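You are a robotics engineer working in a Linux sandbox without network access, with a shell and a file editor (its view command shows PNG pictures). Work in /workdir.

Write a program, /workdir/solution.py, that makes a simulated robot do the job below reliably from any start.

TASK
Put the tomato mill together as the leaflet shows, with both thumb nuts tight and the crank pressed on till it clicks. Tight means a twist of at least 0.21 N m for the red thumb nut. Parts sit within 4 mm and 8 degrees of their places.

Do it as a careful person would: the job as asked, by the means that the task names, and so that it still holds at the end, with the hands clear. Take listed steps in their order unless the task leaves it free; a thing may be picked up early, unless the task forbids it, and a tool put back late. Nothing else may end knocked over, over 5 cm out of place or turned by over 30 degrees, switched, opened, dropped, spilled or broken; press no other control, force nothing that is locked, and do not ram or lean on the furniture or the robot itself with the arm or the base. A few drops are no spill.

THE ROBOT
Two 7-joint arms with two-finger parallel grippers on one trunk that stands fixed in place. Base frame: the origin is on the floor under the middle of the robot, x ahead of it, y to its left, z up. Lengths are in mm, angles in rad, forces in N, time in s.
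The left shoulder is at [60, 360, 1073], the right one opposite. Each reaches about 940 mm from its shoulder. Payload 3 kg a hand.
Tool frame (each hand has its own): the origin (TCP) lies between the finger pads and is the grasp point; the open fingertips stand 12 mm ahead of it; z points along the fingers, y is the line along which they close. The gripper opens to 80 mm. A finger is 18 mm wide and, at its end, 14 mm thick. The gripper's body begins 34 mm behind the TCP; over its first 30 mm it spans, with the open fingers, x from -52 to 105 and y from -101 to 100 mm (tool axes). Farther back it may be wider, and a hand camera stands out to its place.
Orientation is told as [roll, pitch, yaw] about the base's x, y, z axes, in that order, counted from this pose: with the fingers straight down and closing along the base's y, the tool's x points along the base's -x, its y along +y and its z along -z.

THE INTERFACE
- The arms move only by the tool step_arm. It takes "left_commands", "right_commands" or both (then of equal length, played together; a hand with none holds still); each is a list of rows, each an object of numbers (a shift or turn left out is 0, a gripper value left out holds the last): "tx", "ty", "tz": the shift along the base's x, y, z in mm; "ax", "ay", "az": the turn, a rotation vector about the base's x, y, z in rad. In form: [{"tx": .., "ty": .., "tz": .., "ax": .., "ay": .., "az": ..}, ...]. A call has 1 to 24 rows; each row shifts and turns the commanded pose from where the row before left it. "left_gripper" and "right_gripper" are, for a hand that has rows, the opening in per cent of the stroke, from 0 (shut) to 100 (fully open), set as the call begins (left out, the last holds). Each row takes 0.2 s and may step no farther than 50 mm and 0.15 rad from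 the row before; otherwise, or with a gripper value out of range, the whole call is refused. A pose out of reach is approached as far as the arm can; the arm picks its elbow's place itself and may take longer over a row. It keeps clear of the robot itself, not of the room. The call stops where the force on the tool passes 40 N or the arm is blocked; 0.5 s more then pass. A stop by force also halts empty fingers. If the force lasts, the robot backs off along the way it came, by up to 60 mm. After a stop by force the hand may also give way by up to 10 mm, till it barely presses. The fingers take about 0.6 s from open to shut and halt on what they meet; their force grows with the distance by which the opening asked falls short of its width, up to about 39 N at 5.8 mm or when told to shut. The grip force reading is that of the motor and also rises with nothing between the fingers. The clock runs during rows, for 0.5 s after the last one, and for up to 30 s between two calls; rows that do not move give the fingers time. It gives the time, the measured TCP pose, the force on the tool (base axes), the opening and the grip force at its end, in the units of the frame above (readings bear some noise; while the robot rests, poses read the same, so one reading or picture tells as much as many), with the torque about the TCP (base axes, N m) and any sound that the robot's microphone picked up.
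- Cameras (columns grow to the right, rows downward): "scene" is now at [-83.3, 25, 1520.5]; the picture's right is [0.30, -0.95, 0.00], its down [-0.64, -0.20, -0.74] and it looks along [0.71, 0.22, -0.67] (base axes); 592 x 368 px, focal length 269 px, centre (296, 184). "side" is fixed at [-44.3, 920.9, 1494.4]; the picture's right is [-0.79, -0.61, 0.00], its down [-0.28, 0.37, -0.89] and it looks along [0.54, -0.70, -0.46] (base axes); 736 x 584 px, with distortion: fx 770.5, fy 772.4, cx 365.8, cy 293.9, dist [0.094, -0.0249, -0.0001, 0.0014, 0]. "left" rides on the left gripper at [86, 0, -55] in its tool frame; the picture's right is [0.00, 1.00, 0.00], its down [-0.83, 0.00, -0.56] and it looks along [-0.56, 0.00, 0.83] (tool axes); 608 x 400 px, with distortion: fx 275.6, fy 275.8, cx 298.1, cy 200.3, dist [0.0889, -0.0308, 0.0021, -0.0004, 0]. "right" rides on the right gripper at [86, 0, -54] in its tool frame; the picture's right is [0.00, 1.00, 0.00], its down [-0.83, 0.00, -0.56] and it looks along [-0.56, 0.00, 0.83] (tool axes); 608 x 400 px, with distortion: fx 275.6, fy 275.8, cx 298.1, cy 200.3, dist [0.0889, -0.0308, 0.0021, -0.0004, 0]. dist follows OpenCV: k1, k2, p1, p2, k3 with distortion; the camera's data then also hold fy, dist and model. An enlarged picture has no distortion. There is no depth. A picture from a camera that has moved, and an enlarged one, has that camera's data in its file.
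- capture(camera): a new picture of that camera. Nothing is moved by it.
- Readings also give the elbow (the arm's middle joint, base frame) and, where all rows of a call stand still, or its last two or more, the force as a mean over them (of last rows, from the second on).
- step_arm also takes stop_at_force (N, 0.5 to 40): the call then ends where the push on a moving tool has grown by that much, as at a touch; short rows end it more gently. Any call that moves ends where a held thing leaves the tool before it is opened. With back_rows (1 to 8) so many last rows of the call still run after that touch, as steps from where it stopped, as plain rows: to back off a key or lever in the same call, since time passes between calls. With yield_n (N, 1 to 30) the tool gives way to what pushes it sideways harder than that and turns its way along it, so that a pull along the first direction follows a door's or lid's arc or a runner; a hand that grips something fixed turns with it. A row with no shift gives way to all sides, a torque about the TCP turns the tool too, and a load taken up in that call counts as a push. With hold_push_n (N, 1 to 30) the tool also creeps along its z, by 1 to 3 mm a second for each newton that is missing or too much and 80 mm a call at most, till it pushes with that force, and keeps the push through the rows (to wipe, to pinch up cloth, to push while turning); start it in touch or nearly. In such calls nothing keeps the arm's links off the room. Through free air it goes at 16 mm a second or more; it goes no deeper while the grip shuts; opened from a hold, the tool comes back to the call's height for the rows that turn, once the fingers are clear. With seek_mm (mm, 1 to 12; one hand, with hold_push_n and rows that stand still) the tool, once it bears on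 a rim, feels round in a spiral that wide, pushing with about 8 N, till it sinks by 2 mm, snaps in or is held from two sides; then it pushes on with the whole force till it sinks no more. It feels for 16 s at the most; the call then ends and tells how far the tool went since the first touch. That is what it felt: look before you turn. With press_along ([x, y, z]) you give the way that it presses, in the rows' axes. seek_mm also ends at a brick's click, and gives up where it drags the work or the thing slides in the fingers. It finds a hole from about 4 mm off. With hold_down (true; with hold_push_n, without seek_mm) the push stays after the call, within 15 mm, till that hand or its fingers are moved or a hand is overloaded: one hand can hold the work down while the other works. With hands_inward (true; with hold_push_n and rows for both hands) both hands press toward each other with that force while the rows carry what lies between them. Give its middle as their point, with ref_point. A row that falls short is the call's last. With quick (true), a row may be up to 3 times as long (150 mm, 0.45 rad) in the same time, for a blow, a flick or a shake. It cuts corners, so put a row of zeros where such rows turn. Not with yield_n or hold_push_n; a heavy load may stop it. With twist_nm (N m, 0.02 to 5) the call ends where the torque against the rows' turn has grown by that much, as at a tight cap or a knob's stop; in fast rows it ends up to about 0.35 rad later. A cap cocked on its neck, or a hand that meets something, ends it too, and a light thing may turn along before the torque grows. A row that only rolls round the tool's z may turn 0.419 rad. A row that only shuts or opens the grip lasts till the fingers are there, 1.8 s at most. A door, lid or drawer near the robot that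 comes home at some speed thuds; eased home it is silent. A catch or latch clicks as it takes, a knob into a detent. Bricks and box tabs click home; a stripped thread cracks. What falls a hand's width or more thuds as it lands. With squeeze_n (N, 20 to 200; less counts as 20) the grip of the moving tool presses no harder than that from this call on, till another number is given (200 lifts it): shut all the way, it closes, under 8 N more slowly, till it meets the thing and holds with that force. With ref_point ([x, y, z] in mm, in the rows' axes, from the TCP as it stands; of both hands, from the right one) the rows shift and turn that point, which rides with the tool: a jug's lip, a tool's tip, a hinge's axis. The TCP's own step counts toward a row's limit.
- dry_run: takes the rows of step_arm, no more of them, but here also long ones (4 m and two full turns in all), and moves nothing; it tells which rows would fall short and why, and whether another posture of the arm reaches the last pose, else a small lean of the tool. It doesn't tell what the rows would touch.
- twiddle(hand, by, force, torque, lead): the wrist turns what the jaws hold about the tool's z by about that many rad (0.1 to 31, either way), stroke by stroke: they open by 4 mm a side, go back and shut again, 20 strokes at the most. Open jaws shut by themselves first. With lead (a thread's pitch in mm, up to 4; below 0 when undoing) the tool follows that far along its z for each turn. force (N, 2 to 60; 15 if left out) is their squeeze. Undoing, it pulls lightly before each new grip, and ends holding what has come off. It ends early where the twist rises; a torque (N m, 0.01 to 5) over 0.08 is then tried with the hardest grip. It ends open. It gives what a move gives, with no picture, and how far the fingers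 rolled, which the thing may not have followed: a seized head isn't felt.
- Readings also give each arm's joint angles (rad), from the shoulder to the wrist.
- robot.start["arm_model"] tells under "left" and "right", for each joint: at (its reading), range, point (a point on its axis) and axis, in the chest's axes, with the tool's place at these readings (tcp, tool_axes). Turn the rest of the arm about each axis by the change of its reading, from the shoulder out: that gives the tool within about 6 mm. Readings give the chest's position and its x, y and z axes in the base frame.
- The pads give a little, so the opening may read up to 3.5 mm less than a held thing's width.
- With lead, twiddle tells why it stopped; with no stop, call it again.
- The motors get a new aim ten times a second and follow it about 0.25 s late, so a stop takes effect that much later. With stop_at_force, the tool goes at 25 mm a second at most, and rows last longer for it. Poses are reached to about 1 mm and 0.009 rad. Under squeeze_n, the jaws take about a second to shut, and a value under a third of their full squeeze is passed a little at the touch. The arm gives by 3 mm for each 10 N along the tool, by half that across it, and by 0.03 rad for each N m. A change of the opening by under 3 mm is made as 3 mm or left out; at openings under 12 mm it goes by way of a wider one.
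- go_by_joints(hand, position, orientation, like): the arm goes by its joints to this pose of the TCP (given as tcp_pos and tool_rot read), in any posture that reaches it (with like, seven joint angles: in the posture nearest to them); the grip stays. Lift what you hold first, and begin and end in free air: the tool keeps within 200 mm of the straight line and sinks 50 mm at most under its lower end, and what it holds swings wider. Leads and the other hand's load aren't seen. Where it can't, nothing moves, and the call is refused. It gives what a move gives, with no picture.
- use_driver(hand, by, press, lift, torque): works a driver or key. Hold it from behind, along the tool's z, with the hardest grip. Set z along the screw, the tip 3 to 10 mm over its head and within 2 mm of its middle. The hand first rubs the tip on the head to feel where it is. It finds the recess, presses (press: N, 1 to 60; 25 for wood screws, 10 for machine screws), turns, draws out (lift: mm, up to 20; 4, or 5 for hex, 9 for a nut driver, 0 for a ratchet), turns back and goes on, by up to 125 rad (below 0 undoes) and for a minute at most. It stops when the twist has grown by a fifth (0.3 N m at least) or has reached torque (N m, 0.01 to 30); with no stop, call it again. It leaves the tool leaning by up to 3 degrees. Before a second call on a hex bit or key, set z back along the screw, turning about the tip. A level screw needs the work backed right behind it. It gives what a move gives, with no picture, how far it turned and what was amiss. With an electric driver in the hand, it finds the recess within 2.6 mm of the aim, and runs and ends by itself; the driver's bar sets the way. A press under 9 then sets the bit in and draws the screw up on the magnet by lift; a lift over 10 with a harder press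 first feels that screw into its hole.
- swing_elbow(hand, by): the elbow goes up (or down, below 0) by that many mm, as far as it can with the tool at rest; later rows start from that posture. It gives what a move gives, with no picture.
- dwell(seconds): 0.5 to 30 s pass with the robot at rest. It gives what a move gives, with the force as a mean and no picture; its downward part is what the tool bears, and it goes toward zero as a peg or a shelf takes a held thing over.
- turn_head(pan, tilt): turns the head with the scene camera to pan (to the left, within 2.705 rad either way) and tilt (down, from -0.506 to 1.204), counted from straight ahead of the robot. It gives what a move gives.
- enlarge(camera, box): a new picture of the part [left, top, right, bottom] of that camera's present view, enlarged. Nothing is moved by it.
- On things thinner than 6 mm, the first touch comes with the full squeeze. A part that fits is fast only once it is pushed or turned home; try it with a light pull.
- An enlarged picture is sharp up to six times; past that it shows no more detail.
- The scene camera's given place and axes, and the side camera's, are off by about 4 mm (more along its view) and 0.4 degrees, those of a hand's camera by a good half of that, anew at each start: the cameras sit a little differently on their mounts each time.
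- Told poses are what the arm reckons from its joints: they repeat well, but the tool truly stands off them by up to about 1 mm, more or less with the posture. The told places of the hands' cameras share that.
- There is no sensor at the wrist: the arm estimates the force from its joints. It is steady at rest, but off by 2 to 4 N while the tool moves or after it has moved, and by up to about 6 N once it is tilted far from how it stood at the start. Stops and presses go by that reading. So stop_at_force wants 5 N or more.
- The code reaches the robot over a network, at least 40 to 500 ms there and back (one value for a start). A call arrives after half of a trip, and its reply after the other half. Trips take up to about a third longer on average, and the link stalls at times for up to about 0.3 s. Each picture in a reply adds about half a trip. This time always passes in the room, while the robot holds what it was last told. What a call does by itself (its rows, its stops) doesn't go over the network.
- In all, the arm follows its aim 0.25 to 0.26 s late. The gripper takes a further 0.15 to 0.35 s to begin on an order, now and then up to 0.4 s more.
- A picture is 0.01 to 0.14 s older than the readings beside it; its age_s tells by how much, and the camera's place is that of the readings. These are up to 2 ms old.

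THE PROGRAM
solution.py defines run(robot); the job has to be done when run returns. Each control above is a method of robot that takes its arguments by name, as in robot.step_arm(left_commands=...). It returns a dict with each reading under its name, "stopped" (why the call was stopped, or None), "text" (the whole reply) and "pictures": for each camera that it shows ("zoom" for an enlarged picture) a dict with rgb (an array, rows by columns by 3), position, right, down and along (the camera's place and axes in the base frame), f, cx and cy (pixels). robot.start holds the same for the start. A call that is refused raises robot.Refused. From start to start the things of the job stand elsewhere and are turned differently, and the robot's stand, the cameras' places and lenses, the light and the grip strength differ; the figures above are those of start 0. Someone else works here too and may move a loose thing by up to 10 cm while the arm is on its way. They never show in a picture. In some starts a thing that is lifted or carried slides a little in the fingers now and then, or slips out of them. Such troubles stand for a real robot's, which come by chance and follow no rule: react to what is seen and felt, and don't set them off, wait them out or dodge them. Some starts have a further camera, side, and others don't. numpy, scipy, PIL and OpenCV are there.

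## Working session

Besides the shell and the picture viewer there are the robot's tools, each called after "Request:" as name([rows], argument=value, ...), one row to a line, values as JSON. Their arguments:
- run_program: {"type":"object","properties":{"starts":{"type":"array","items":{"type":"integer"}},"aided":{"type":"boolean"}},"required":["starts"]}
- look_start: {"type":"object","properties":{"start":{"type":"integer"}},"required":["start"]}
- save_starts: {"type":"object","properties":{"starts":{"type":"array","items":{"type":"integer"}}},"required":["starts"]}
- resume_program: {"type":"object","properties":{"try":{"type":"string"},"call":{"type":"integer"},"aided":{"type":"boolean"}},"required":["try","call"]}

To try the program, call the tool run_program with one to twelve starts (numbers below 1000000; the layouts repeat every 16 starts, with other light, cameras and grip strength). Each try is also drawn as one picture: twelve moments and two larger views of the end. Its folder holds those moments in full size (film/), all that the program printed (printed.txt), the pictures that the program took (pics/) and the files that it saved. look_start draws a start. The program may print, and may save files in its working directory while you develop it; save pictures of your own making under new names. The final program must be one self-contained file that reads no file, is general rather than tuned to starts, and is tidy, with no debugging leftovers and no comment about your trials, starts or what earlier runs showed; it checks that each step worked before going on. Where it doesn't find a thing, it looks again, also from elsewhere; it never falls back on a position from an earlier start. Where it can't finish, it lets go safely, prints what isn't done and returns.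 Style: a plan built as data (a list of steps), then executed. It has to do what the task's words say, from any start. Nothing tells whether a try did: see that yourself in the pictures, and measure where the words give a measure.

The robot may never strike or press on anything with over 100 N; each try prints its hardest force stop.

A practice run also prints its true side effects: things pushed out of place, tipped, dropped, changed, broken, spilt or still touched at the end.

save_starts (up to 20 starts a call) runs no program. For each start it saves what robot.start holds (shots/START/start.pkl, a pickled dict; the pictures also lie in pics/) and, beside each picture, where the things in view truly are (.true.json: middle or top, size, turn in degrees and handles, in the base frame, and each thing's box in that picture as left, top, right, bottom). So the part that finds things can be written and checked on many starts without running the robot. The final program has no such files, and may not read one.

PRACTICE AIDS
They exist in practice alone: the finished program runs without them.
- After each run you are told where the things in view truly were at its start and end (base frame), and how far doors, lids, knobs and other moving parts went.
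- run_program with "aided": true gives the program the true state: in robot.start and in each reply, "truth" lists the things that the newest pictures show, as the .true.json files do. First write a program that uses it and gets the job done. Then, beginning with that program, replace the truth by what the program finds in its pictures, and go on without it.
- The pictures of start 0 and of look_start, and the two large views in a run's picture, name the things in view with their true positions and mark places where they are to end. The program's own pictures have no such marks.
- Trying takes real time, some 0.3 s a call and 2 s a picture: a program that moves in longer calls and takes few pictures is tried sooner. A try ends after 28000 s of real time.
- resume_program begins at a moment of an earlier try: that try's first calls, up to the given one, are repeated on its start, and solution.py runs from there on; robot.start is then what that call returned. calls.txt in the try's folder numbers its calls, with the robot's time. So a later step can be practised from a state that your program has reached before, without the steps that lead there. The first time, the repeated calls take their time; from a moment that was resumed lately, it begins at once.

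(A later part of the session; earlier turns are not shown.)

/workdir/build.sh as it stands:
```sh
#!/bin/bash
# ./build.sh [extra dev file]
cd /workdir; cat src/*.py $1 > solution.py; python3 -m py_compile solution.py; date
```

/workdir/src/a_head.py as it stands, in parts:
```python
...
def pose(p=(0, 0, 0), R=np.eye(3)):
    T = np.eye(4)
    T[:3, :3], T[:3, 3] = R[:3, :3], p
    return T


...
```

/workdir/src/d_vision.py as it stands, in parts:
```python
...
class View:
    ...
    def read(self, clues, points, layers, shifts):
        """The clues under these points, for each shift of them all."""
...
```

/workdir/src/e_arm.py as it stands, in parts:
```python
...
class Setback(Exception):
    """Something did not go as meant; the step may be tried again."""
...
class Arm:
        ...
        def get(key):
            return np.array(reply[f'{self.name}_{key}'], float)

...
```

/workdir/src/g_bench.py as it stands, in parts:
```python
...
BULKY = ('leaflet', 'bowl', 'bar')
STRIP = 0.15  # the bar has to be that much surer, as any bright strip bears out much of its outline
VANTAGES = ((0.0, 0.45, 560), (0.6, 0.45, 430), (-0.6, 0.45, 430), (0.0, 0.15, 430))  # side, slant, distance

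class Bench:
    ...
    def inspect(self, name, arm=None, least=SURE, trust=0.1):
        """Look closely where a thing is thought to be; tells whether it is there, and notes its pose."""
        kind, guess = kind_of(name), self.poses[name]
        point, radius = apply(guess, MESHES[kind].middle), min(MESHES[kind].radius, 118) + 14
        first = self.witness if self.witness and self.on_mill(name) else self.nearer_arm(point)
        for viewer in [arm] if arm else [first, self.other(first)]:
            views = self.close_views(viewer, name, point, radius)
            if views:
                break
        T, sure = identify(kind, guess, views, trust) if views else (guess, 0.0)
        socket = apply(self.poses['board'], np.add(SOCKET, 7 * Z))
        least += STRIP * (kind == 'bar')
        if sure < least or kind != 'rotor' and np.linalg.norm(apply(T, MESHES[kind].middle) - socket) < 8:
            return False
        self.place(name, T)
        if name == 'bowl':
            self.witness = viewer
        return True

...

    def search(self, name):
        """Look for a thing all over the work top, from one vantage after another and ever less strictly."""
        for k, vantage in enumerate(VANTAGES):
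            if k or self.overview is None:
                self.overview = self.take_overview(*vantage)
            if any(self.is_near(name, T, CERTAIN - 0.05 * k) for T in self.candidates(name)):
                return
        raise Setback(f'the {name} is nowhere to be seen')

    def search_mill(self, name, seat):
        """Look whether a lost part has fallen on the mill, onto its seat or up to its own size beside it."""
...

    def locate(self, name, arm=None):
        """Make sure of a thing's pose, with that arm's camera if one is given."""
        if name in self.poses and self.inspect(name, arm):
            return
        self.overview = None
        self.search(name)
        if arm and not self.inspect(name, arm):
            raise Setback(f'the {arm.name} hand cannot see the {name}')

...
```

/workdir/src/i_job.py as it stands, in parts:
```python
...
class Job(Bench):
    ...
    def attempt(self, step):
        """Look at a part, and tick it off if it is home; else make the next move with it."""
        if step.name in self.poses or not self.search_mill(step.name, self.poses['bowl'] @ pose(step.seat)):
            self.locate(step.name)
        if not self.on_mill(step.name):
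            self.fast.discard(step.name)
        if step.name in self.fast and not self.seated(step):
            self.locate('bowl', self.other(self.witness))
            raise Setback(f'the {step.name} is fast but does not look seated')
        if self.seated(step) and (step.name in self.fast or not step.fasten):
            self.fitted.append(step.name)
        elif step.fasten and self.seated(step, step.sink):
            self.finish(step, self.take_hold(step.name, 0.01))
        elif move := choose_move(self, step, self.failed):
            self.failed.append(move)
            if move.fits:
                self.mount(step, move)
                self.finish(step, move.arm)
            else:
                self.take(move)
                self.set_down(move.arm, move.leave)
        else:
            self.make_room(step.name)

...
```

Request:
run_program(starts=[416,417,418,419,420,421,422,423])

```text
start 416: the program ran to its end; ended at 1526 s after 859 calls; force stops 0; side effects: none; picture: runs/060_start416/film.png
truly, at the start (base frame, mm): tomato mill bowl middle [692.0, -2.0, 829.0], turned -90.0 degrees; sieve disc middle [608.0, 222.0, 763.0], turned 97.0 degrees; mill rotor middle [853.0, 273.0, 796.0], turned 167.0 degrees; short spring middle [843.0, 354.0, 771.0], turned -109.0 degrees; cross bar middle [788.0, -301.0, 764.0], turned -90.0 degrees; bearing bush middle [675.0, 396.0, 761.0], turned -55.0 degrees; red thumb nut middle [667.0, -287.0, 762.0], turned -138.0 degrees; red thumb nut middle [683.0, -175.0, 762.0], turned -3.0 degrees; mill crank middle [599.0, -264.0, 767.0], turned 93.0 degrees; grey prep board middle [686.0, -2.0, 754.0], turned -90.0 degrees
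truly, at the end (base frame, mm): tomato mill bowl middle [692.0, -2.0, 829.0], turned -90.0 degrees; sieve disc middle [608.0, 222.0, 763.0], turned 99.0 degrees; mill rotor middle [853.0, 273.0, 796.0], turned 167.0 degrees; short spring middle [843.0, 354.0, 771.0], turned -109.0 degrees; cross bar middle [788.0, -301.0, 764.0], turned -90.0 degrees; bearing bush middle [675.0, 396.0, 761.0], turned -55.0 degrees; red thumb nut middle [667.0, -287.0, 762.0], turned -138.0 degrees; red thumb nut middle [683.0, -175.0, 762.0], turned -3.0 degrees; mill crank middle [599.0, -264.0, 767.0], turned 93.0 degrees
disc: the disc has slipped out
rotor: the disc is not where it was
rotor: the disc is not where it was
rotor: the disc is not where it was
rotor: the disc is not where it was
rotor: the disc is not where it was
rotor: the disc is not where it was
rotor: the disc is not where it was
rotor: the disc is not where it was
rotor: the disc is not where it was
rotor: the disc is not where it was
rotor: the disc is not where it was
rotor: the disc is not where it was
rotor: the disc is not where it was
rotor: the disc is not where it was
rotor: the disc is not where it was
rotor: the disc is not where it was
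rotor: the disc is not where it was
rotor: the disc is not where it was
rotor: the disc is not where it was
rotor: the disc is not where it was
Not fitted: rotor, spring, bar, bush
end cpu 411 MB 247

start 417: the program ran to its end; ended at 1430 s after 808 calls; force stops 0; side effects: none; picture: runs/060_start417/film.png
truly, at the start (base frame, mm): tomato mill bowl middle [651.0, -20.0, 829.0], turned -90.0 degrees; sieve disc middle [634.0, 233.0, 763.0], turned 113.0 degrees; mill rotor middle [749.0, 393.0, 800.0], turned 99.0 degrees; short spring middle [777.0, 149.0, 771.0], turned 3.0 degrees; cross bar middle [745.0, -320.0, 764.0], turned -90.0 degrees; bearing bush middle [530.0, 366.0, 761.0], turned -70.0 degrees; red thumb nut middle [575.0, -188.0, 762.0], turned -3.0 degrees; red thumb nut middle [697.0, -324.0, 762.0], turned -105.0 degrees; mill crank middle [502.0, -325.0, 767.0], turned -102.0 degrees; grey prep board middle [645.0, -20.0, 754.0], turned -90.0 degrees
truly, at the end (base frame, mm): tomato mill bowl middle [651.0, 24.0, 829.0], turned -92.0 degrees; sieve disc middle [680.0, 22.0, 825.0], turned -159.0 degrees; mill rotor middle [680.0, 21.0, 871.0], turned -95.0 degrees; short spring middle [680.0, 20.0, 871.0], turned -17.0 degrees; cross bar middle [680.0, 23.0, 891.0], turned -92.0 degrees; bearing bush middle [680.0, 22.0, 896.0], turned 15.0 degrees; red thumb nut middle [575.0, -188.0, 762.0], turned -3.0 degrees; red thumb nut middle [697.0, -324.0, 762.0], turned -105.0 degrees; mill crank middle [502.0, -325.0, 767.0], turned -102.0 degrees
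bar: the bar has slipped out
bar: the bar has slipped out
bar: the bar has slipped out
The mill is put together.
end cpu 186 MB 247

start 418: the program ran to its end; ended at 1382 s after 854 calls; force stops 0; side effects: none; picture: runs/060_start418/film.png
truly, at the start (base frame, mm): tomato mill bowl middle [601.0, -20.0, 829.0], turned -90.0 degrees; sieve disc middle [475.0, 354.0, 763.0], turned -58.0 degrees; mill rotor middle [770.0, 260.0, 790.0], turned 2.0 degrees; short spring middle [642.0, 131.0, 771.0], turned 5.0 degrees; cross bar middle [695.0, -320.0, 764.0], turned -90.0 degrees; bearing bush middle [722.0, 350.0, 761.0], turned 75.0 degrees; red thumb nut middle [547.0, -296.0, 762.0], turned -177.0 degrees; red thumb nut middle [564.0, -358.0, 762.0], turned -158.0 degrees; mill crank middle [428.0, -265.0, 759.0], turned -165.0 degrees; grey prep board middle [595.0, -20.0, 754.0], turned -90.0 degrees
truly, at the end (base frame, mm): tomato mill bowl middle [582.0, 17.0, 829.0], turned -93.0 degrees; sieve disc middle [611.0, 14.0, 825.0], turned -28.0 degrees; mill rotor middle [611.0, 13.0, 871.0], turned -94.0 degrees; short spring middle [611.0, 14.0, 871.0], turned -2.0 degrees; cross bar middle [610.0, 15.0, 891.0], turned -93.0 degrees; bearing bush middle [611.0, 14.0, 897.0], turned 23.0 degrees; red thumb nut middle [547.0, -296.0, 762.0], turned -177.0 degrees; red thumb nut middle [564.0, -358.0, 762.0], turned -158.0 degrees; mill crank middle [428.0, -265.0, 759.0], turned -165.0 degrees
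bar: the bar has slipped out
bar: the bar has slipped out
bar: the bar has slipped out
The mill is put together.
end cpu 200 MB 261

start 419: the program ran to its end; ended at 1328 s after 852 calls; force stops 0; side effects: none; picture: runs/060_start419/film.png
truly, at the start (base frame, mm): tomato mill bowl middle [501.0, 30.0, 829.0], turned -90.0 degrees; sieve disc middle [392.0, 287.0, 763.0], turned -122.0 degrees; mill rotor middle [679.0, 307.0, 793.0], turned -160.0 degrees; short spring middle [399.0, 407.0, 771.0], turned 75.0 degrees; cross bar middle [595.0, -270.0, 764.0], turned -90.0 degrees; bearing bush middle [650.0, 392.0, 761.0], turned -4.0 degrees; red thumb nut middle [422.0, -316.0, 762.0], turned -127.0 degrees; red thumb nut middle [541.0, -182.0, 762.0], turned -54.0 degrees; mill crank middle [532.0, -351.0, 767.0], turned 109.0 degrees; grey prep board middle [495.0, 30.0, 754.0], turned -90.0 degrees
truly, at the end (base frame, mm): tomato mill bowl middle [501.0, 30.0, 829.0], turned -90.0 degrees; sieve disc middle [529.0, 30.0, 825.0], turned 16.0 degrees; mill rotor middle [530.0, 29.0, 871.0], turned -89.0 degrees; short spring middle [531.0, 29.0, 871.0], turned 60.0 degrees; cross bar middle [530.0, 29.0, 891.0], turned 90.0 degrees; bearing bush middle [530.0, 29.0, 896.0], turned -30.0 degrees; red thumb nut middle [422.0, -316.0, 762.0], turned -127.0 degrees; red thumb nut middle [541.0, -182.0, 762.0], turned -54.0 degrees; mill crank middle [532.0, -351.0, 767.0], turned 109.0 degrees
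disc: the disc has slipped out
bar: the bar has slipped out
bar: the bar has slipped out
bar: the bar has slipped out
The mill is put together.
end cpu 176 MB 264

start 420: the program ran to its end; ended at 1192 s after 781 calls; force stops 0; side effects: none; picture: runs/060_start420/film.png
truly, at the start (base frame, mm): tomato mill bowl middle [701.0, 30.0, 829.0], turned -90.0 degrees; sieve disc middle [545.0, 299.0, 763.0], turned -160.0 degrees; mill rotor middle [815.0, 247.0, 800.0], turned 5.0 degrees; short spring middle [789.0, 422.0, 771.0], turned -143.0 degrees; cross bar middle [795.0, -270.0, 764.0], turned -90.0 degrees; bearing bush middle [822.0, 362.0, 761.0], turned 48.0 degrees; red thumb nut middle [578.0, -188.0, 762.0], turned 80.0 degrees; red thumb nut middle [518.0, -152.0, 755.0], turned -90.0 degrees; mill crank middle [573.0, -290.0, 767.0], turned -114.0 degrees
truly, at the end (base frame, mm): tomato mill bowl middle [701.0, 30.0, 829.0], turned -90.0 degrees; sieve disc middle [730.0, 30.0, 825.0], turned -38.0 degrees; mill rotor middle [730.0, 30.0, 871.0], turned -91.0 degrees; short spring middle [732.0, 30.0, 871.0], turned -170.0 degrees; cross bar middle [731.0, 30.0, 891.0], turned 90.0 degrees; bearing bush middle [730.0, 30.0, 896.0], turned -42.0 degrees; red thumb nut middle [578.0, -188.0, 762.0], turned 80.0 degrees; red thumb nut middle [518.0, -152.0, 755.0], turned -90.0 degrees; mill crank middle [573.0, -290.0, 767.0], turned -114.0 degrees
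bar: the bar has slipped out
bar: the bar has slipped out
bar: the bar has slipped out
The mill is put together.
end cpu 174 MB 249

start 421: the program ran to its end; ended at 1207 s after 776 calls; force stops 0; side effects: none; picture: runs/060_start421/film.png
truly, at the start (base frame, mm): tomato mill bowl middle [584.0, -52.0, 824.0], turned 177.0 degrees; sieve disc middle [595.0, 254.0, 763.0], turned -90.0 degrees; mill rotor middle [672.0, 412.0, 800.0], turned 160.0 degrees; short spring middle [539.0, 376.0, 771.0], turned -14.0 degrees; cross bar middle [771.0, -295.0, 764.0], turned -90.0 degrees; bearing bush middle [783.0, 405.0, 761.0], turned 120.0 degrees; red thumb nut middle [529.0, -321.0, 762.0], turned -12.0 degrees; red thumb nut middle [604.0, -281.0, 762.0], turned -151.0 degrees; mill crank middle [613.0, -353.0, 767.0], turned 37.0 degrees; grey prep board middle [670.0, 5.0, 754.0], turned -90.0 degrees
truly, at the end (base frame, mm): tomato mill bowl middle [584.0, -52.0, 824.0], turned 177.0 degrees; sieve disc middle [583.0, -80.0, 821.0], turned 176.0 degrees; mill rotor middle [578.0, -78.0, 867.0], turned 176.0 degrees; short spring middle [578.0, -77.0, 867.0], turned -115.0 degrees; cross bar middle [577.0, -77.0, 887.0], turned 177.0 degrees; bearing bush middle [577.0, -77.0, 892.0], turned -155.0 degrees; red thumb nut middle [529.0, -321.0, 762.0], turned -12.0 degrees; red thumb nut middle [604.0, -281.0, 762.0], turned -151.0 degrees; mill crank middle [613.0, -353.0, 767.0], turned 37.0 degrees
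bar: the bar has slipped out
bar: the bar has slipped out
bar: the bar has slipped out
The mill is put together.
end cpu 190 MB 249

start 422: the program ran to its end; ended at 729 s after 498 calls; force stops 0; side effects: none; picture: runs/060_start422/film.png
truly, at the start (base frame, mm): tomato mill bowl middle [551.0, -20.0, 829.0], turned -90.0 degrees; sieve disc middle [441.0, 214.0, 763.0], turned -20.0 degrees; mill rotor middle [700.0, 329.0, 803.0], turned 42.0 degrees; short spring middle [696.0, 235.0, 771.0], turned 7.0 degrees; cross bar middle [645.0, -320.0, 764.0], turned -90.0 degrees; bearing bush middle [489.0, 322.0, 761.0], turned -22.0 degrees; red thumb nut middle [535.0, -194.0, 762.0], turned 167.0 degrees; red thumb nut middle [387.0, -203.0, 762.0], turned 10.0 degrees; mill crank middle [381.0, -267.0, 760.0], turned -134.0 degrees; grey prep board middle [545.0, -20.0, 754.0], turned -90.0 degrees; leaflet middle [874.0, -256.0, 873.0], turned -94.0 degrees
truly, at the end (base frame, mm): tomato mill bowl middle [551.0, -20.0, 829.0], turned -90.0 degrees; sieve disc middle [581.0, -19.0, 825.0], turned 70.0 degrees; mill rotor middle [580.0, -21.0, 871.0], turned -89.0 degrees; short spring middle [581.0, -20.0, 871.0], turned 98.0 degrees; cross bar middle [580.0, -20.0, 891.0], turned -90.0 degrees; bearing bush middle [580.0, -20.0, 896.0], turned 34.0 degrees; red thumb nut middle [535.0, -194.0, 762.0], turned 167.0 degrees; red thumb nut middle [387.0, -203.0, 762.0], turned 10.0 degrees; mill crank middle [381.0, -267.0, 760.0], turned -134.0 degrees
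bar: the bar has slipped out
The mill is put together.
end cpu 109 MB 264

start 423: the program ran to its end; ended at 1445 s after 1080 calls; force stops 0; side effects: none; picture: runs/060_start423/film.png
truly, at the start (base frame, mm): tomato mill bowl middle [494.0, 11.0, 829.0], turned -91.0 degrees; sieve disc middle [372.0, 248.0, 763.0], turned 25.0 degrees; mill rotor middle [676.0, 237.0, 793.0], turned 110.0 degrees; short spring middle [394.0, 357.0, 771.0], turned 10.0 degrees; cross bar middle [584.0, -290.0, 764.0], turned -91.0 degrees; bearing bush middle [615.0, 339.0, 761.0], turned 162.0 degrees; red thumb nut middle [498.0, -153.0, 762.0], turned -119.0 degrees; red thumb nut middle [523.0, -239.0, 762.0], turned -177.0 degrees; mill crank middle [438.0, -321.0, 767.0], turned -151.0 degrees; grey prep board middle [488.0, 11.0, 754.0], turned -91.0 degrees; leaflet middle [806.0, -210.0, 873.0], turned -91.0 degrees
truly, at the end (base frame, mm): tomato mill bowl middle [493.0, 11.0, 829.0], turned -91.0 degrees; sieve disc middle [523.0, 11.0, 825.0], turned 23.0 degrees; mill rotor middle [523.0, 10.0, 871.0], turned -90.0 degrees; short spring middle [523.0, 11.0, 871.0], turned 52.0 degrees; cross bar middle [620.0, -130.0, 822.0], turned -22.0 degrees; bearing bush middle [615.0, 339.0, 761.0], turned 162.0 degrees; red thumb nut middle [498.0, -153.0, 762.0], turned -119.0 degrees; red thumb nut middle [523.0, -239.0, 762.0], turned -177.0 degrees; mill crank middle [438.0, -321.0, 767.0], turned -151.0 degrees; checked napkin middle [698.0, 702.0, 761.0], its own corners [[806.0, 761.0, 741.0], [746.0, 624.0, 741.0], [724.0, 663.0, 769.0], [563.0, 810.0, 741.0]], 27% lying open
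bar: the bar has slipped out
bar: the bar has slipped out
bar: the bar is nowhere to be seen
GAVE UP lost bar
```

```bash
cd /workdir; grep -n "" runs/060_start416/log.txt | sed -n '14,50p' | cut -c1-170; ls runs/060_start416/*.jpg | head -20; echo; tail -25 runs/060_start423/log.txt | cut -c1-150
```

```text
14:[161] MOVE disc left c1.3 ask 0 [607. 221. 774.] lean 0 yaw -45 -> FIT [721.  -1. 859.] lean 0 yaw -73 0.6s
15:[168]   id 0.81 bowl [720.9  -1.8 753.9] tilt 0.1 yaw -89.7
16:[173]    confirm 0.82 n1 d [ 1.02 -0.53 -0.06] r [0.02 0.36 0.  ]
17:[182]    * step_arm [] left [607.7, 221.1, 973.9] F [0.6, 0.1, -1.2] M [-0.04, 0.23, -0.09] gap 0.0 {'stopped': 'the held thing left the tool; the commanded pose is no
18:[183] SETBACK Setback('the disc has slipped out')
19:[190]   id 0.81 bowl [720.7  -1.7 753.9] tilt 0.0 yaw -89.7
20:[190] STEP disc
21:[202]   id 0.52 disc [721.6  -0.4 813.4] tilt 0.0 yaw -89.4
22:[202] FITTED disc [-1.2  0.9 -2.5] tilt 0.0 yaw 0.3
23:[202] STEP rotor
24:[209]   id 0.80 rotor [827.5 259.  754.8] tilt 36.8 yaw 167.0
25:[209] MOVE rotor left c2.9 ask 40 [870. 281. 819.] lean 10u yaw -164 -> FIT [721.  -2. 901.] lean 40u yaw -145 9.5s
26:[216]   id 0.78 bowl [720.8  -1.6 754. ] tilt 0.1 yaw -89.7
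27:[228]    mark 0.04 n1 d [ 0.83  1.06 -0.15] r [ 0.   -0.01  0.  ]
28:[228]    mark 0.04 n1 d [-1.49 -0.08  0.21] r [-0.    0.01 -0.  ]
29:[228]    mark 0.04 n1 d [-0.74  1.16 -0.3 ] r [-0. -0.  0.]
30:[228] SETBACK Setback('the disc is not where it was')
31:[235]   id 0.77 bowl [720.8  -1.4 753.9] tilt 0.1 yaw -89.6
32:[235] STEP rotor
33:[242]   id 0.80 rotor [827.7 259.2 755.1] tilt 36.8 yaw 167.0
34:[242] MOVE rotor left c3.7 ask 55 [870. 282. 819.] lean 21u yaw -143 -> FIT [721.  -2. 901.] lean 55u yaw -175 11.5s
35:[249]   id 0.77 bowl [720.4  -1.6 754. ] tilt 0.1 yaw -89.6
36:[261]    mark 0.05 n1 d [-4.27  0.03  0.16] r [0.01 0.   0.  ]
37:[261]    mark 0.04 n1 d [-0.1  -0.43  0.68] r [ 0. -0. -0.]
38:[261]    mark 0.05 n1 d [-1.39 -1.76  2.31] r [0.   0.01 0.  ]
39:[261] SETBACK Setback('the disc is not where it was')
40:[268]   id 0.77 bowl [720.4  -1.5 754. ] tilt 0.1 yaw -89.7
41:[268] STEP rotor
42:[275]   id 0.79 rotor [827.7 259.5 755.3] tilt 36.8 yaw 167.0
43:[275] MOVE rotor left c4.4 ask 40 [870. 282. 819.] lean 10u yaw -164 -> FIT [721.  -2. 901.] lean 40u yaw -175 11.0s
44:[282]   id 0.77 bowl [720.8  -1.5 754. ] tilt 0.1 yaw -89.7
45:[294]    mark 0.04 n1 d [ 0.53  2.94 -2.86] r [-0.01 -0.01  0.  ]
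46:[294]    mark 0.04 n1 d [-1.3  -0.93  0.46] r [-0.    0.01  0.  ]
47:[294]    mark 0.04 n1 d [-0.34 -3.11  1.78] r [-0.01  0.    0.  ]
48:[294] SETBACK Setback('the disc is not where it was')
49:[301]   id 0.77 bowl [720.5  -1.6 754.1] tilt 0.0 yaw -89.7
50:[301] STEP rotor
runs/060_start416/o0173_0_confirm.jpg
runs/060_start416/o0228_1_mark.jpg
runs/060_start416/o0228_2_mark.jpg
runs/060_start416/o0228_3_mark.jpg
runs/060_start416/o0261_4_mark.jpg
runs/060_start416/o0261_5_mark.jpg
runs/060_start416/o0261_6_mark.jpg
runs/060_start416/o0294_7_mark.jpg
runs/060_start416/o0294_8_mark.jpg
runs/060_start416/o0294_9_mark.jpg
runs/060_start416/o0327_10_mark.jpg
runs/060_start416/o0327_11_mark.jpg
runs/060_start416/o0327_12_mark.jpg
runs/060_start416/o0360_13_mark.jpg
runs/060_start416/o0360_14_mark.jpg
runs/060_start416/o0360_15_mark.jpg
runs/060_start416/o0393_16_mark.jpg
runs/060_start416/o0393_17_mark.jpg
runs/060_start416/o0393_18_mark.jpg
runs/060_start416/o0425_19_mark.jpg

[719]   id 0.40 bar [325.8 -58.8 787.3] tilt 0.0 yaw 89.2
[726]   id 0.19 bar [818.4  21.8 809.1] tilt 36.6 yaw 20.2
[733]   id 0.42 bar [ 320.5 -299.2  795.8] tilt 8.1 yaw 88.0
[784]   id 0.44 bar [523.7 463.4 747.7] tilt 0.0 yaw -0.6
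[790]   id 0.49 bar [497.9 458.4 790.7] tilt 0.0 yaw -0.6
[796]   id 0.50 bar [329.2  69.1 786.7] tilt 1.4 yaw 89.8
[796] SETBACK Setback('the bar is nowhere to be seen')
[803]   id 0.79 bowl [522.5  10.7 754.3] tilt 0.1 yaw -90.7
[803] STEP bar
[815]   id 0.24 bar [522.5   9.9 885.1] tilt 0.0 yaw 89.3
[821]   id 0.35 bar [ 541.2 -100.2  883.1] tilt 38.1 yaw 158.5
[827]   id 0.26 bar [522.3   9.6 885.4] tilt 0.0 yaw -90.7
[876]   id 0.11 bar [519.2 336.7 838.4] tilt 31.6 yaw 5.2
[883]   id 0.47 bar [ 299.7 -384.1  735.3] tilt 0.0 yaw 90.0
[890]   id 0.41 bar [342.5 287.9 744.8] tilt 0.0 yaw 89.4
[940]   id 0.42 bar [342.8 325.2 746.3] tilt 0.0 yaw 89.3
[946]   id 0.23 bar [364.7 338.4 842.7] tilt 32.3 yaw 81.7
[953]   id 0.11 bar [436.3 106.3 810.8] tilt 32.4 yaw 1.8
[1003]   id 0.37 bar [ 325.5 -108.6  789.4] tilt 0.0 yaw 89.2
[1010]   id 0.19 bar [818.6  21.5 808.9] tilt 36.3 yaw 20.0
[1017]   id 0.43 bar [ 320.8 -304.5  797.1] tilt 6.1 yaw 88.3
[1067]   id 0.43 bar [ 324.1 -139.2  788.3] tilt 1.0 yaw 89.0
[1074]   id 0.49 bar [476.5 458.8 791.1] tilt 0.0 yaw -0.6
[1080]   id 0.45 bar [512.2 458.4 791. ] tilt 0.0 yaw -0.6
[1080] SETBACK Setback('the bar is nowhere to be seen')
```

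```bash
cd /workdir; for p in disc rotor spring bar bush nut crank; do echo -n "$p first: "; for f in runs/0[3-6][0-9]_start*/log.txt; do grep -H "  id .* $p" $f | head -1; done | awk '{print $3}' | sort -n | awk '{a[NR]=$1} END{printf "n=%d: ",NR; for(i=1;i<=8;i++) printf "%s ",a[i]; print "med",a[int(NR/2)]}'; echo -n "$p fitted: "; for f in runs/0[3-6][0-9]_start*/log.txt; do grep -B1 "FITTED.* $p" $f | grep " id "; done | awk '{print $3}' | sort -n | awk '{a[NR]=$1} END{printf "n=%d: ",NR; for(i=1;i<=8;i++) printf "%s ",a[i]; print "med",a[int(NR/2)]}'; done; echo; for f in runs/0[5-6][0-9]_start*/log.txt; do grep -A5 "slipped out" $f | grep -A2 STEP | grep " id " | cut -c1-70; done | sort -k4,4 -k3,3n | awk '{printf "%s:%s ", $4,$3} END{print ""}'
```

```text
disc first: n=62: 0.67 0.70 0.70 0.72 0.72 0.72 0.72 0.72 med 0.76
disc fitted: n=59: 0.52 0.70 0.70 0.74 0.75 0.77 0.77 0.78 med 0.82
rotor first: n=63: 0.16 0.17 0.17 0.17 0.18 0.18 0.18 0.18 med 0.20
rotor fitted: n=59: 0.77 0.80 0.81 0.81 0.82 0.84 0.84 0.84 med 0.86
spring first: n=66: 0.60 0.69 0.69 0.69 0.71 0.71 0.73 0.73 med 0.78
spring fitted: n=59: 0.55 0.56 0.56 0.57 0.58 0.62 0.66 0.67 med 0.72
bar first: n=64: 0.83 0.83 0.83 0.83 0.83 0.83 0.83 0.84 med 0.85
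bar fitted: n=54: 0.54 0.73 0.74 0.74 0.75 0.75 0.76 0.76 med 0.79
bush first: n=68: 0.03 0.23 0.32 0.71 0.76 0.77 0.78 0.79 med 0.83
bush fitted: n=54: 0.48 0.53 0.54 0.59 0.59 0.61 0.61 0.62 med 0.71
nut first: n=65: 0.77 0.79 0.79 0.79 0.79 0.79 0.79 0.80 med 0.83
nut fitted: n=80: 0.62 0.64 0.66 0.71 0.72 0.73 0.75 0.75 med 0.78
crank first: n=68: 0.00 0.66 0.67 0.67 0.68 0.68 0.68 0.69 med 0.75
crank fitted: n=46: 0.67 0.68 0.68 0.69 0.70 0.70 0.70 0.70 med 0.76

bar:0.19 bar:0.20 bar:0.20 bar:0.25 bar:0.25 bar:0.26 bar:0.27 bar:0.27 bar:0.27 bar:0.27 bar:0.28 bar:0.28 bar:0.29 bar:0.29 bar:0.29 bar:0.30 bar:0.30 bar:0.32 bar:0.32 bar:0.35 bar:0.35 bar:0.35 bar:0.36 bar:0.38 bar:0.42 bar:0.54 bar:0.61 bar:0.77 bar:0.79 bar:0.80 bar:0.80 bar:0.80 bar:0.80 bar:0.80 bar:0.82 bar:0.82 bar:0.83 bar:0.83 bar:0.84 bar:0.84 bar:0.84 bar:0.84 bar:0.84 bar:0.85 bar:0.85 bar:0.86 bar:0.86 bar:0.87 bar:0.89 bar:0.95 bush:0.21 bush:0.23 bush:0.25 bush:0.58 bush:0.75 bush:0.79 bush:0.83 bush:0.85 bush:0.87 crank:0.00 crank:0.00 crank:0.00 crank:0.00 crank:0.00 crank:0.00 crank:0.00 crank:0.00 crank:0.02 crank:0.03 crank:0.21 crank:0.37 crank:0.65 crank:0.71 crank:0.72 crank:0.73 crank:0.74 crank:0.75 crank:0.77 crank:0.77 crank:0.78 crank:0.80 crank:0.81 disc:0.35 disc:0.40 disc:0.41 disc:0.42 disc:0.45 disc:0.46 disc:0.46 disc:0.47 disc:0.47 disc:0.47 disc:0.50 disc:0.52 disc:0.67 disc:0.70 disc:0.74 disc:0.74 disc:0.75 disc:0.76 disc:0.76 disc:0.77 disc:0.78 disc:0.79 disc:0.80 disc:0.80 disc:0.81 disc:0.84 nut:0.00 nut:0.00 nut:0.00 nut:0.00 nut:0.00 nut:0.00 nut:0.00 nut:0.72 nut:0.79 nut:0.82 nut:0.83 nut:0.84 nut:0.85 nut:0.85 nut:0.86 rotor:0.20 rotor:0.21 rotor:0.21 rotor:0.22 rotor:0.22 rotor:0.23 rotor:0.23 rotor:0.25 rotor:0.27 rotor:0.27 rotor:0.28 rotor:0.74 rotor:0.76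 rotor:0.80 rotor:0.81 rotor:0.83 rotor:0.83 rotor:0.86 rotor:0.86 rotor:0.86 rotor:0.87 rotor:0.88 rotor:0.89 rotor:0.90 spring:0.12 spring:0.14 spring:0.18 spring:0.18 spring:0.20 spring:0.21 spring:0.21 spring:0.21 spring:0.22 spring:0.26 spring:0.27 spring:0.29 spring:0.33 spring:0.49 spring:0.50 spring:0.52 spring:0.71 spring:0.74 spring:0.75 spring:0.75 spring:0.76 spring:0.76 spring:0.76 spring:0.77 spring:0.78 spring:0.79 spring:0.79 spring:0.80 spring:0.80 
```

View /workdir/runs/060_start423/film.png

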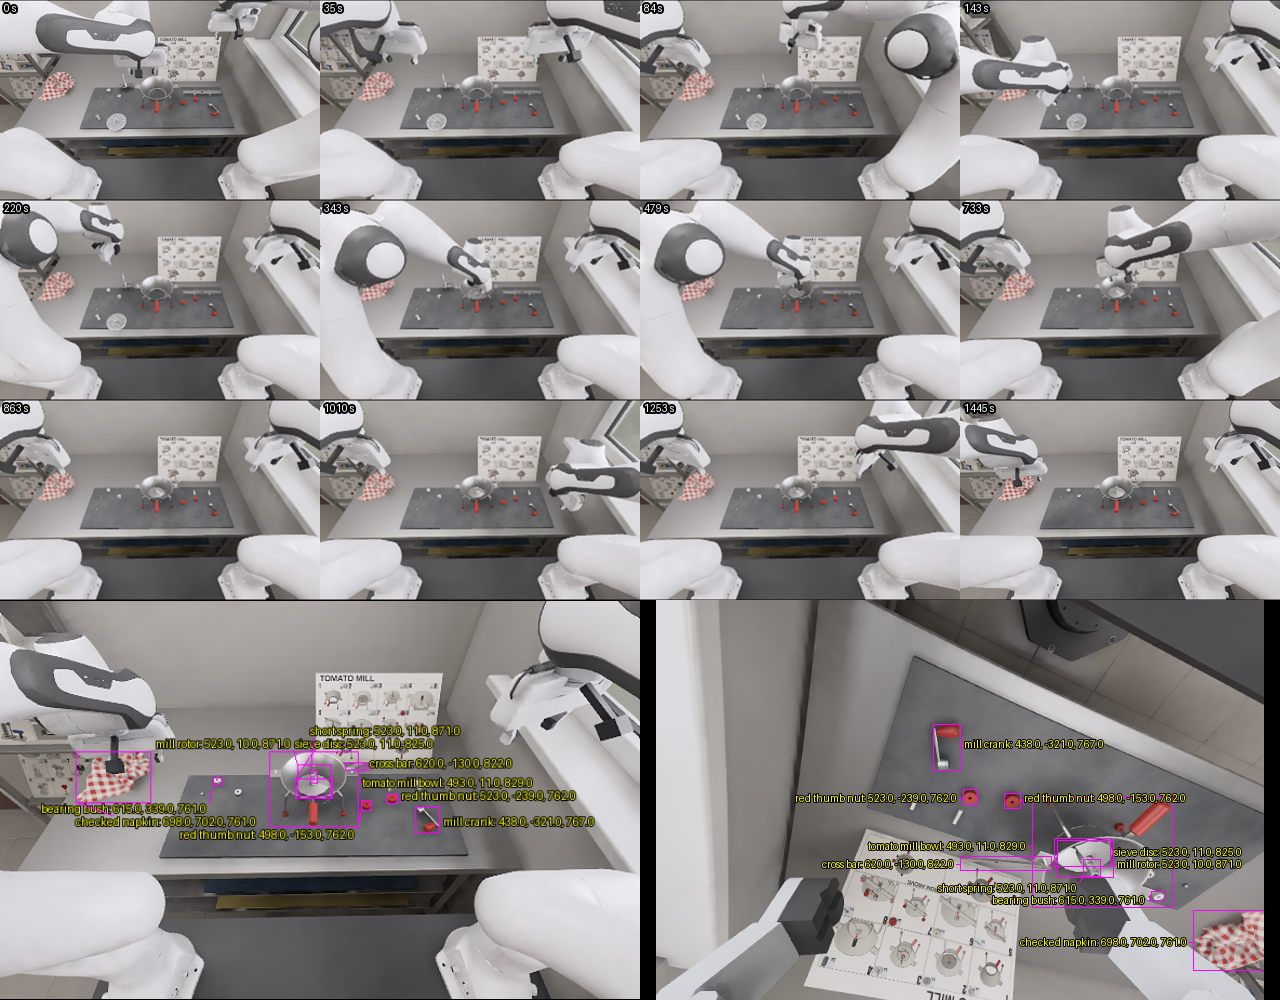

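```bash
cd /workdir; for f in runs/0[5-6][0-9]_start*/log.txt; do grep -H -A8 "slipped out" $f | grep -A3 -E " id 0\.(49|5.) (spring|bush)" | cut -c6-130; done | head -40
```

```text
057_start407/log.txt-[764]   id 0.58 bush [522.4  10.3 893.9] tilt 0.0 yaw -1.5
057_start407/log.txt-[764] MOVE bush left c0.8 ask 0 [522.  10. 912.] lean 0 yaw -105 -> relay t0 [419. 248. 772.] lean 0 yaw
057_start407/log.txt-[768]    confirm 0.82 n1 d [ 0.24 -0.09  0.22] r [-4.5  -0.2  -0.01]
057_start407/log.txt-[776]    * step_arm ['stop_at_force'] left [419.8, 248.5, 773.8] F [2.0, 0.7, -0.4] M [-0.02, 0.15, 0.11
059_start410/log.txt-[832]   id 0.54 spring [600.1 300.4 762.2] tilt 94.9 yaw 75.0
059_start410/log.txt-[832] MOVE spring left c5.1 ask 95 [582. 268. 768.] lean 0 yaw 61 -> relay t95 [472. 210. 771.] lean 0 y

059_start410/log.txt:[917] SETBACK Setback('the spring has slipped out')
059_start412/log.txt-[483]   id 0.52 spring [543.1 372.1 761.4] tilt 89.2 yaw -174.6
059_start412/log.txt-[483] MOVE spring left c4.3 ask 75 [533. 408. 771.] lean 14u yaw 106 -> relay t89 [448. 262. 772.] lean 
059_start412/log.txt-[487]    confirm 0.49 n1 d [0.4  0.4  0.04] r [-0.34 -0.08 -1.25]
059_start412/log.txt-[497]    * go_by_joints [] left [507.4, 341.0, 989.8] F [1.2, -4.0, 1.3] M [0.25, 0.15, -0.14] gap 0.0 {

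059_start412/log.txt-[561]   id 0.50 spring [512.9 351.  762.3] tilt 90.2 yaw 151.3
059_start412/log.txt-[570]   id 0.12 spring [805.1 -41.8 745.4] tilt 90.7 yaw -41.7
059_start412/log.txt-[579]   id 0.23 spring [369.1 461.5 746.8] tilt 91.9 yaw 3.3
059_start412/log.txt-[631]   id 0.46 spring [512.7 352.2 759.8] tilt 89.2 yaw -37.8

059_start412/log.txt-[771]   id 0.49 spring [469.2 289.6 761.3] tilt 88.5 yaw 152.6
059_start412/log.txt-[780]   id 0.13 spring [804.5 -41.9 745.7] tilt 92.6 yaw -149.7
059_start412/log.txt-[833]   id 0.49 spring [440.7 270.4 761.5] tilt 89.0 yaw 14.9
059_start412/log.txt-[833] MOVE spring left c5.3 ask 45 [464. 286. 771.] lean 44u yaw 34 -> relay t10 [434. 266. 785.] lean 3
059_start412/log.txt-[837]    confirm 0.55 n1 d [0.48 0.25 0.18] r [-0.66  1.03  0.1 ]
```

```bash
cd /workdir; python3 - <<'E'
p='src/g_bench.py'; s=open(p).read()
s=s.replace("STRIP = 0.15  # the bar has to be that much surer, as any bright strip bears out much of its outline\n",
"MIMICKED = {'bar': 0.15, 'disc': 0.08}  # these must be surer: a bright strip is like the one, the bare bowl the other\n")
s=s.replace("        least += STRIP * (kind == 'bar')\n","        least += MIMICKED.get(kind, 0.0)\n")
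s=s.replace('''    def search(self, name):
        """Look for a thing all over the work top, from one vantage after another and ever less strictly."""
''','''    def search(self, name, seat=None):
        """Look for a thing from one vantage after another, ever less strictly; on the mill too, if it has a seat."""
''')
s=s.replace('''                return
        raise Setback(f'the {name} is nowhere to be seen')
''','''                return
            if seat is not None and not k and self.search_mill(name, seat):
                return
        raise Setback(f'the {name} is nowhere to be seen')
''')
s=s.replace('''    def locate(self, name, arm=None):''','''    def locate(self, name, arm=None, seat=None):''')
s=s.replace('''        self.search(name)
        if arm and''','''        self.search(name, seat)
        if arm and''')
open(p,'w').write(s)
p='src/i_job.py'; s=open(p).read()
s=s.replace('''        if step.name in self.poses or not self.search_mill(step.name, self.poses['bowl'] @ pose(step.seat)):
            self.locate(step.name)
''','''        self.locate(step.name, seat=self.poses['bowl'] @ pose(step.seat))
''')
open(p,'w').write(s)
E
awk 'length>120' src/*.py; grep -n "def search" -A12 src/g_bench.py | head -40; for s in 417 418 419 420 421 422; do echo == $s; grep -E "INDUCED|SETBACK|MOVE bar|FITTED bar| id 0.[6-9]. bar|stop" runs/060_start$s/log.txt | grep -v "\* step_arm \['stop_at" | cut -c1-125 | tail -n +2 | head -14; done
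```

```text
167:    def search(self, name, seat=None):
168-        """Look for a thing from one vantage after another, ever less strictly; on the mill too, if it has a seat."""
169-        for k, vantage in enumerate(VANTAGES):
170-            if k or self.overview is None:
171-                self.overview = self.take_overview(*vantage)
172-            if any(self.is_near(name, T, CERTAIN - 0.05 * k) for T in self.candidates(name)):
173-                return
174-            if seat is not None and not k and self.search_mill(name, seat):
175-                return
176-        raise Setback(f'the {name} is nowhere to be seen')
177-
178:    def search_mill(self, name, seat):
179-        """Look whether a lost part has fallen on the mill, onto its seat or up to its own size beside it."""
180-        kind = kind_of(name)
181-        core, reach = ROUND_CORES.get(kind, MESHES[kind]), MESHES[kind].radius
182-        views, pitch = self.close_views(self.witness, 'bowl', seat[:3, 3], 1.3 * reach + 14), max(2.4, reach / 25)
183-        spots = grid(seat[:3, 3], reach, pitch, np.arange(-reach / 2, reach / 2, 1.5 * pitch))
184-        hits = distinct(scan(core, WAYS_OF_LYING[kind], spots, views, 0.8 * pitch), core, 25, 2) if views else []
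185-        return any(self.is_near(name, T, CERTAIN) for T in [T for _, T in hits] + [seat])
186-
187-    def locate(self, name, arm=None, seat=None):
188-        """Make sure of a thing's pose, with that arm's camera if one is given."""
189-        if name in self.poses and self.inspect(name, arm):
190-            return
== 417
[346]   id 0.84 bar [ 745.6 -319.4  762.2] tilt 0.0 yaw 89.9
[346] MOVE bar right c0.7 ask 0 [ 746. -319.  771.] lean 0 yaw 90 -> FIT [680. -20. 898.] lean 0 yaw 90 0.0s
[387] INDUCED DROP swing bar [148.4  48.3 213.8] tilt 0.1 yaw 179.5
[390] SETBACK Setback('the bar has slipped out')
[470]   id 0.83 bar [ 767.8 -161.1  754.1] tilt 0.0 yaw 60.3
[470] NO MOVE bar 1.3s
[500]   id 0.91 bar [ 767.4 -160.9  753.8] tilt 0.0 yaw 60.2
[500] MOVE bar right c2.0 ask 0 [ 750. -191.  768.] lean 0 yaw 60 -> FIT [679. -11. 902.] lean 0 yaw 88 0.0s
[541] INDUCED DROP swing bar [ 88.6  52.4 210.5] tilt 0.5 yaw 166.3
[544] SETBACK Setback('the bar has slipped out')
[563]   id 0.86 bar [717.6 -39.1 887.5] tilt 1.1 yaw 73.6
[563] MOVE bar left c5.3 ask 15 [718. -39. 901.] lean 15d yaw -106 -> relay t0 [605. 219. 770.] lean 15d yaw -120 3.0s
[591]   id 0.97 bar [604.5 218.8 754. ] tilt 0.0 yaw 60.0
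[591] MOVE bar left c3.0 ask 0 [622. 249. 768.] lean 0 yaw -120 -> FIT [682.  58. 902.] lean 0 yaw -92 0.1s
== 418
[343]   id 0.85 bar [ 695.4 -320.3  762.4] tilt 0.0 yaw 90.0
[343] MOVE bar right c0.0 ask 0 [ 695. -320.  771.] lean 0 yaw 90 -> FIT [630. -21. 898.] lean 0 yaw 90 0.0s
[384] INDUCED DROP swing bar [167.2  53.5 214.5] tilt 0.3 yaw 180.0
[387] SETBACK Setback('the bar has slipped out')
[468]   id 0.83 bar [ 723.1 -142.   754.5] tilt 0.0 yaw 62.8
[468] NO MOVE bar 1.6s
[499]   id 0.93 bar [ 722.7 -141.8  754.1] tilt 0.0 yaw 62.7
[499] MOVE bar right c1.8 ask 0 [ 707. -173.  768.] lean 0 yaw 63 -> FIT [609. -19. 902.] lean 0 yaw 87 0.1s
[541] INDUCED DROP swing bar [ 37.2  34.7 210.8] tilt 0.4 yaw 173.6
[544] SETBACK Setback('the bar has slipped out')
[563]   id 0.84 bar [643.5   8.9 888.3] tilt 0.0 yaw 92.6
[563] MOVE bar left c4.2 ask 5 [645. -26. 897.] lean 5d yaw -87 -> relay t5 [573. 249. 772.] lean 0 yaw 60 2.2s
[591]   id 0.97 bar [555.5 217.  753.9] tilt 0.0 yaw -119.9
[591] MOVE bar left c2.0 ask 0 [573. 247. 768.] lean 0 yaw -120 -> FIT [613.  51. 903.] lean 0 yaw -93 0.1s
== 419
[203]    * go_by_joints [] left [444.7, 230.6, 1004.1] F [1.5, -1.2, -0.2] M [-0.09, 0.21, 0.17] gap 0.0 {'stopped': 'the hel
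[204] SETBACK Setback('the disc has slipped out')
[448]   id 0.85 bar [ 594.5 -270.6  761.1] tilt 0.0 yaw 89.9
[448] MOVE bar right c0.1 ask 0 [ 595. -271.  770.] lean 0 yaw 90 -> FIT [530.  30. 899.] lean 0 yaw 90 0.1s
[489] INDUCED DROP swing bar [ 73.6  33.  215.3] tilt 0.1 yaw -179.9
[492] SETBACK Setback('the bar has slipped out')
[511]   id 0.82 bar [555.7 -35.5 878. ] tilt 19.4 yaw 91.9
[511] MOVE bar left c4.2 ask 5 [555. -33. 893.] lean 24d yaw -88 -> relay t0 [452. 236. 770.] lean 5d yaw -120 3.8s
[539]   id 0.96 bar [453.4 239.3 754.2] tilt 0.0 yaw 59.9
[539] MOVE bar left c1.1 ask 0 [453. 239. 767.] lean 0 yaw -120 -> FIT [530.  29. 900.] lean 0 yaw -90 0.1s
[580] INDUCED DROP swing bar [-26.8  -4.  213.2] tilt 0.3 yaw 176.4
[583] SETBACK Setback('the bar has slipped out')
[602]   id 0.79 bar [536.6  32.3 898.5] tilt 4.0 yaw 80.6
[602] MOVE bar left c3.0 ask 5 [537.  33. 907.] lean 1 yaw -99 -> relay t5 [452. 238. 774.] lean 0 yaw -30 3.2s
== 420
[332]   id 0.87 bar [ 794.9 -270.1  761.6] tilt 0.0 yaw 90.0
[332] MOVE bar right c0.2 ask 0 [ 795. -270.  771.] lean 0 yaw 90 -> FIT [730.  30. 897.] lean 0 yaw 90 0.0s
[369] INDUCED DROP swing bar [164.4  52.8 214.8] tilt 0.1 yaw 180.0
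[372] SETBACK Setback('the bar has slipped out')
[446]   id 0.90 bar [819.9 -92.8 753.7] tilt 0.0 yaw 62.4
[446] MOVE bar right c6.9 ask 30 [ 804. -124.  772.] lean 30u yaw -118 -> relay t0 [ 685. -245.  772.] lean 30u yaw -90 0.8s
[472]   id 0.91 bar [ 685.2 -210.4  753.3] tilt 0.0 yaw 90.0
[472] MOVE bar right c1.1 ask 0 [ 685. -210.  767.] lean 0 yaw 90 -> FIT [730.  30. 902.] lean 0 yaw 90 0.1s
[513] INDUCED DROP swing bar [ 23.7   3.4 213.8] tilt 0.1 yaw -179.6
[516] SETBACK Setback('the bar has slipped out')
[535]   id 0.80 bar [716.3  56.  888.4] tilt 0.0 yaw 95.9
[535] MOVE bar left c3.5 ask 5 [716.  56. 897.] lean 5u yaw -84 -> relay t5 [654. 240. 774.] lean 0 yaw -0 1.6s
[563]   id 0.90 bar [653.3 239.5 752.7] tilt 0.0 yaw 179.9
[563] MOVE bar left c0.9 ask 0 [653. 240. 768.] lean 0 yaw -0 -> FIT [730.  30. 903.] lean 0 yaw -90 0.1s
== 421
[338]   id 0.85 bar [ 771.  -294.9  762. ] tilt 0.0 yaw 90.1
[338] MOVE bar right c0.0 ask 0 [ 771. -295.  771.] lean 0 yaw 90 -> FIT [577. -78. 894.] lean 5u yaw 177 0.0s
[379] INDUCED DROP swing bar [-59.1  35.6 215.5] tilt 0.9 yaw -20.1
[382] SETBACK Setback('the bar has slipped out')
[401]   id 0.80 bar [ 583.1 -105.7  885.4] tilt 4.5 yaw 155.9
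[401] MOVE bar left c4.3 ask 0 [ 582. -105.  898.] lean 5d yaw -24 -> relay t0 [630. 215. 768.] lean 0 yaw -30 3.8s
[429]   id 0.86 bar [630.2 214.4 753.8] tilt 0.0 yaw 150.0
[429] MOVE bar left c1.3 ask 0 [630. 214. 768.] lean 0 yaw -30 -> FIT [577. -77. 898.] lean 5u yaw 177 0.1s
[470] INDUCED DROP swing bar [ -43.  -149.   219.5] tilt 2.7 yaw -102.1
[473] SETBACK Setback('the bar has slipped out')
[553]   id 0.97 bar [660.9 130.3 753.9] tilt 0.0 yaw 76.5
[553] MOVE bar left c1.2 ask 0 [661. 130. 768.] lean 0 yaw -104 -> FIT [577. -77. 899.] lean 5d yaw -3 0.1s
[594] INDUCED DROP swing bar [-25.4 -37.4 214.5] tilt 1.0 yaw -17.8
[597] SETBACK Setback('the bar has slipped out')
== 422
[352]   id 0.90 bar [ 645.1 -319.5  761.8] tilt 0.0 yaw 90.0
[352] MOVE bar right c0.0 ask 0 [ 645. -320.  771.] lean 0 yaw 90 -> FIT [580. -20. 898.] lean 0 yaw 90 0.0s
[405] INDUCED DROP threaded bar [  0.2  -0.3 153.7] tilt 0.3 yaw 179.9
[408] SETBACK Setback('the bar has slipped out')
[428]   id 0.84 bar [579.7 -19.4 888.6] tilt 0.0 yaw 90.0
[428] FITTED bar [ 0.2 -0.3  0.6] tilt 0.3 yaw 179.8
```

```bash
cd /workdir; cat dev/x_log.py dev/x_stress.py > /tmp/y.py; ./build.sh /tmp/y.py
```

```text
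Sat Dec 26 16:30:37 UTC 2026
```

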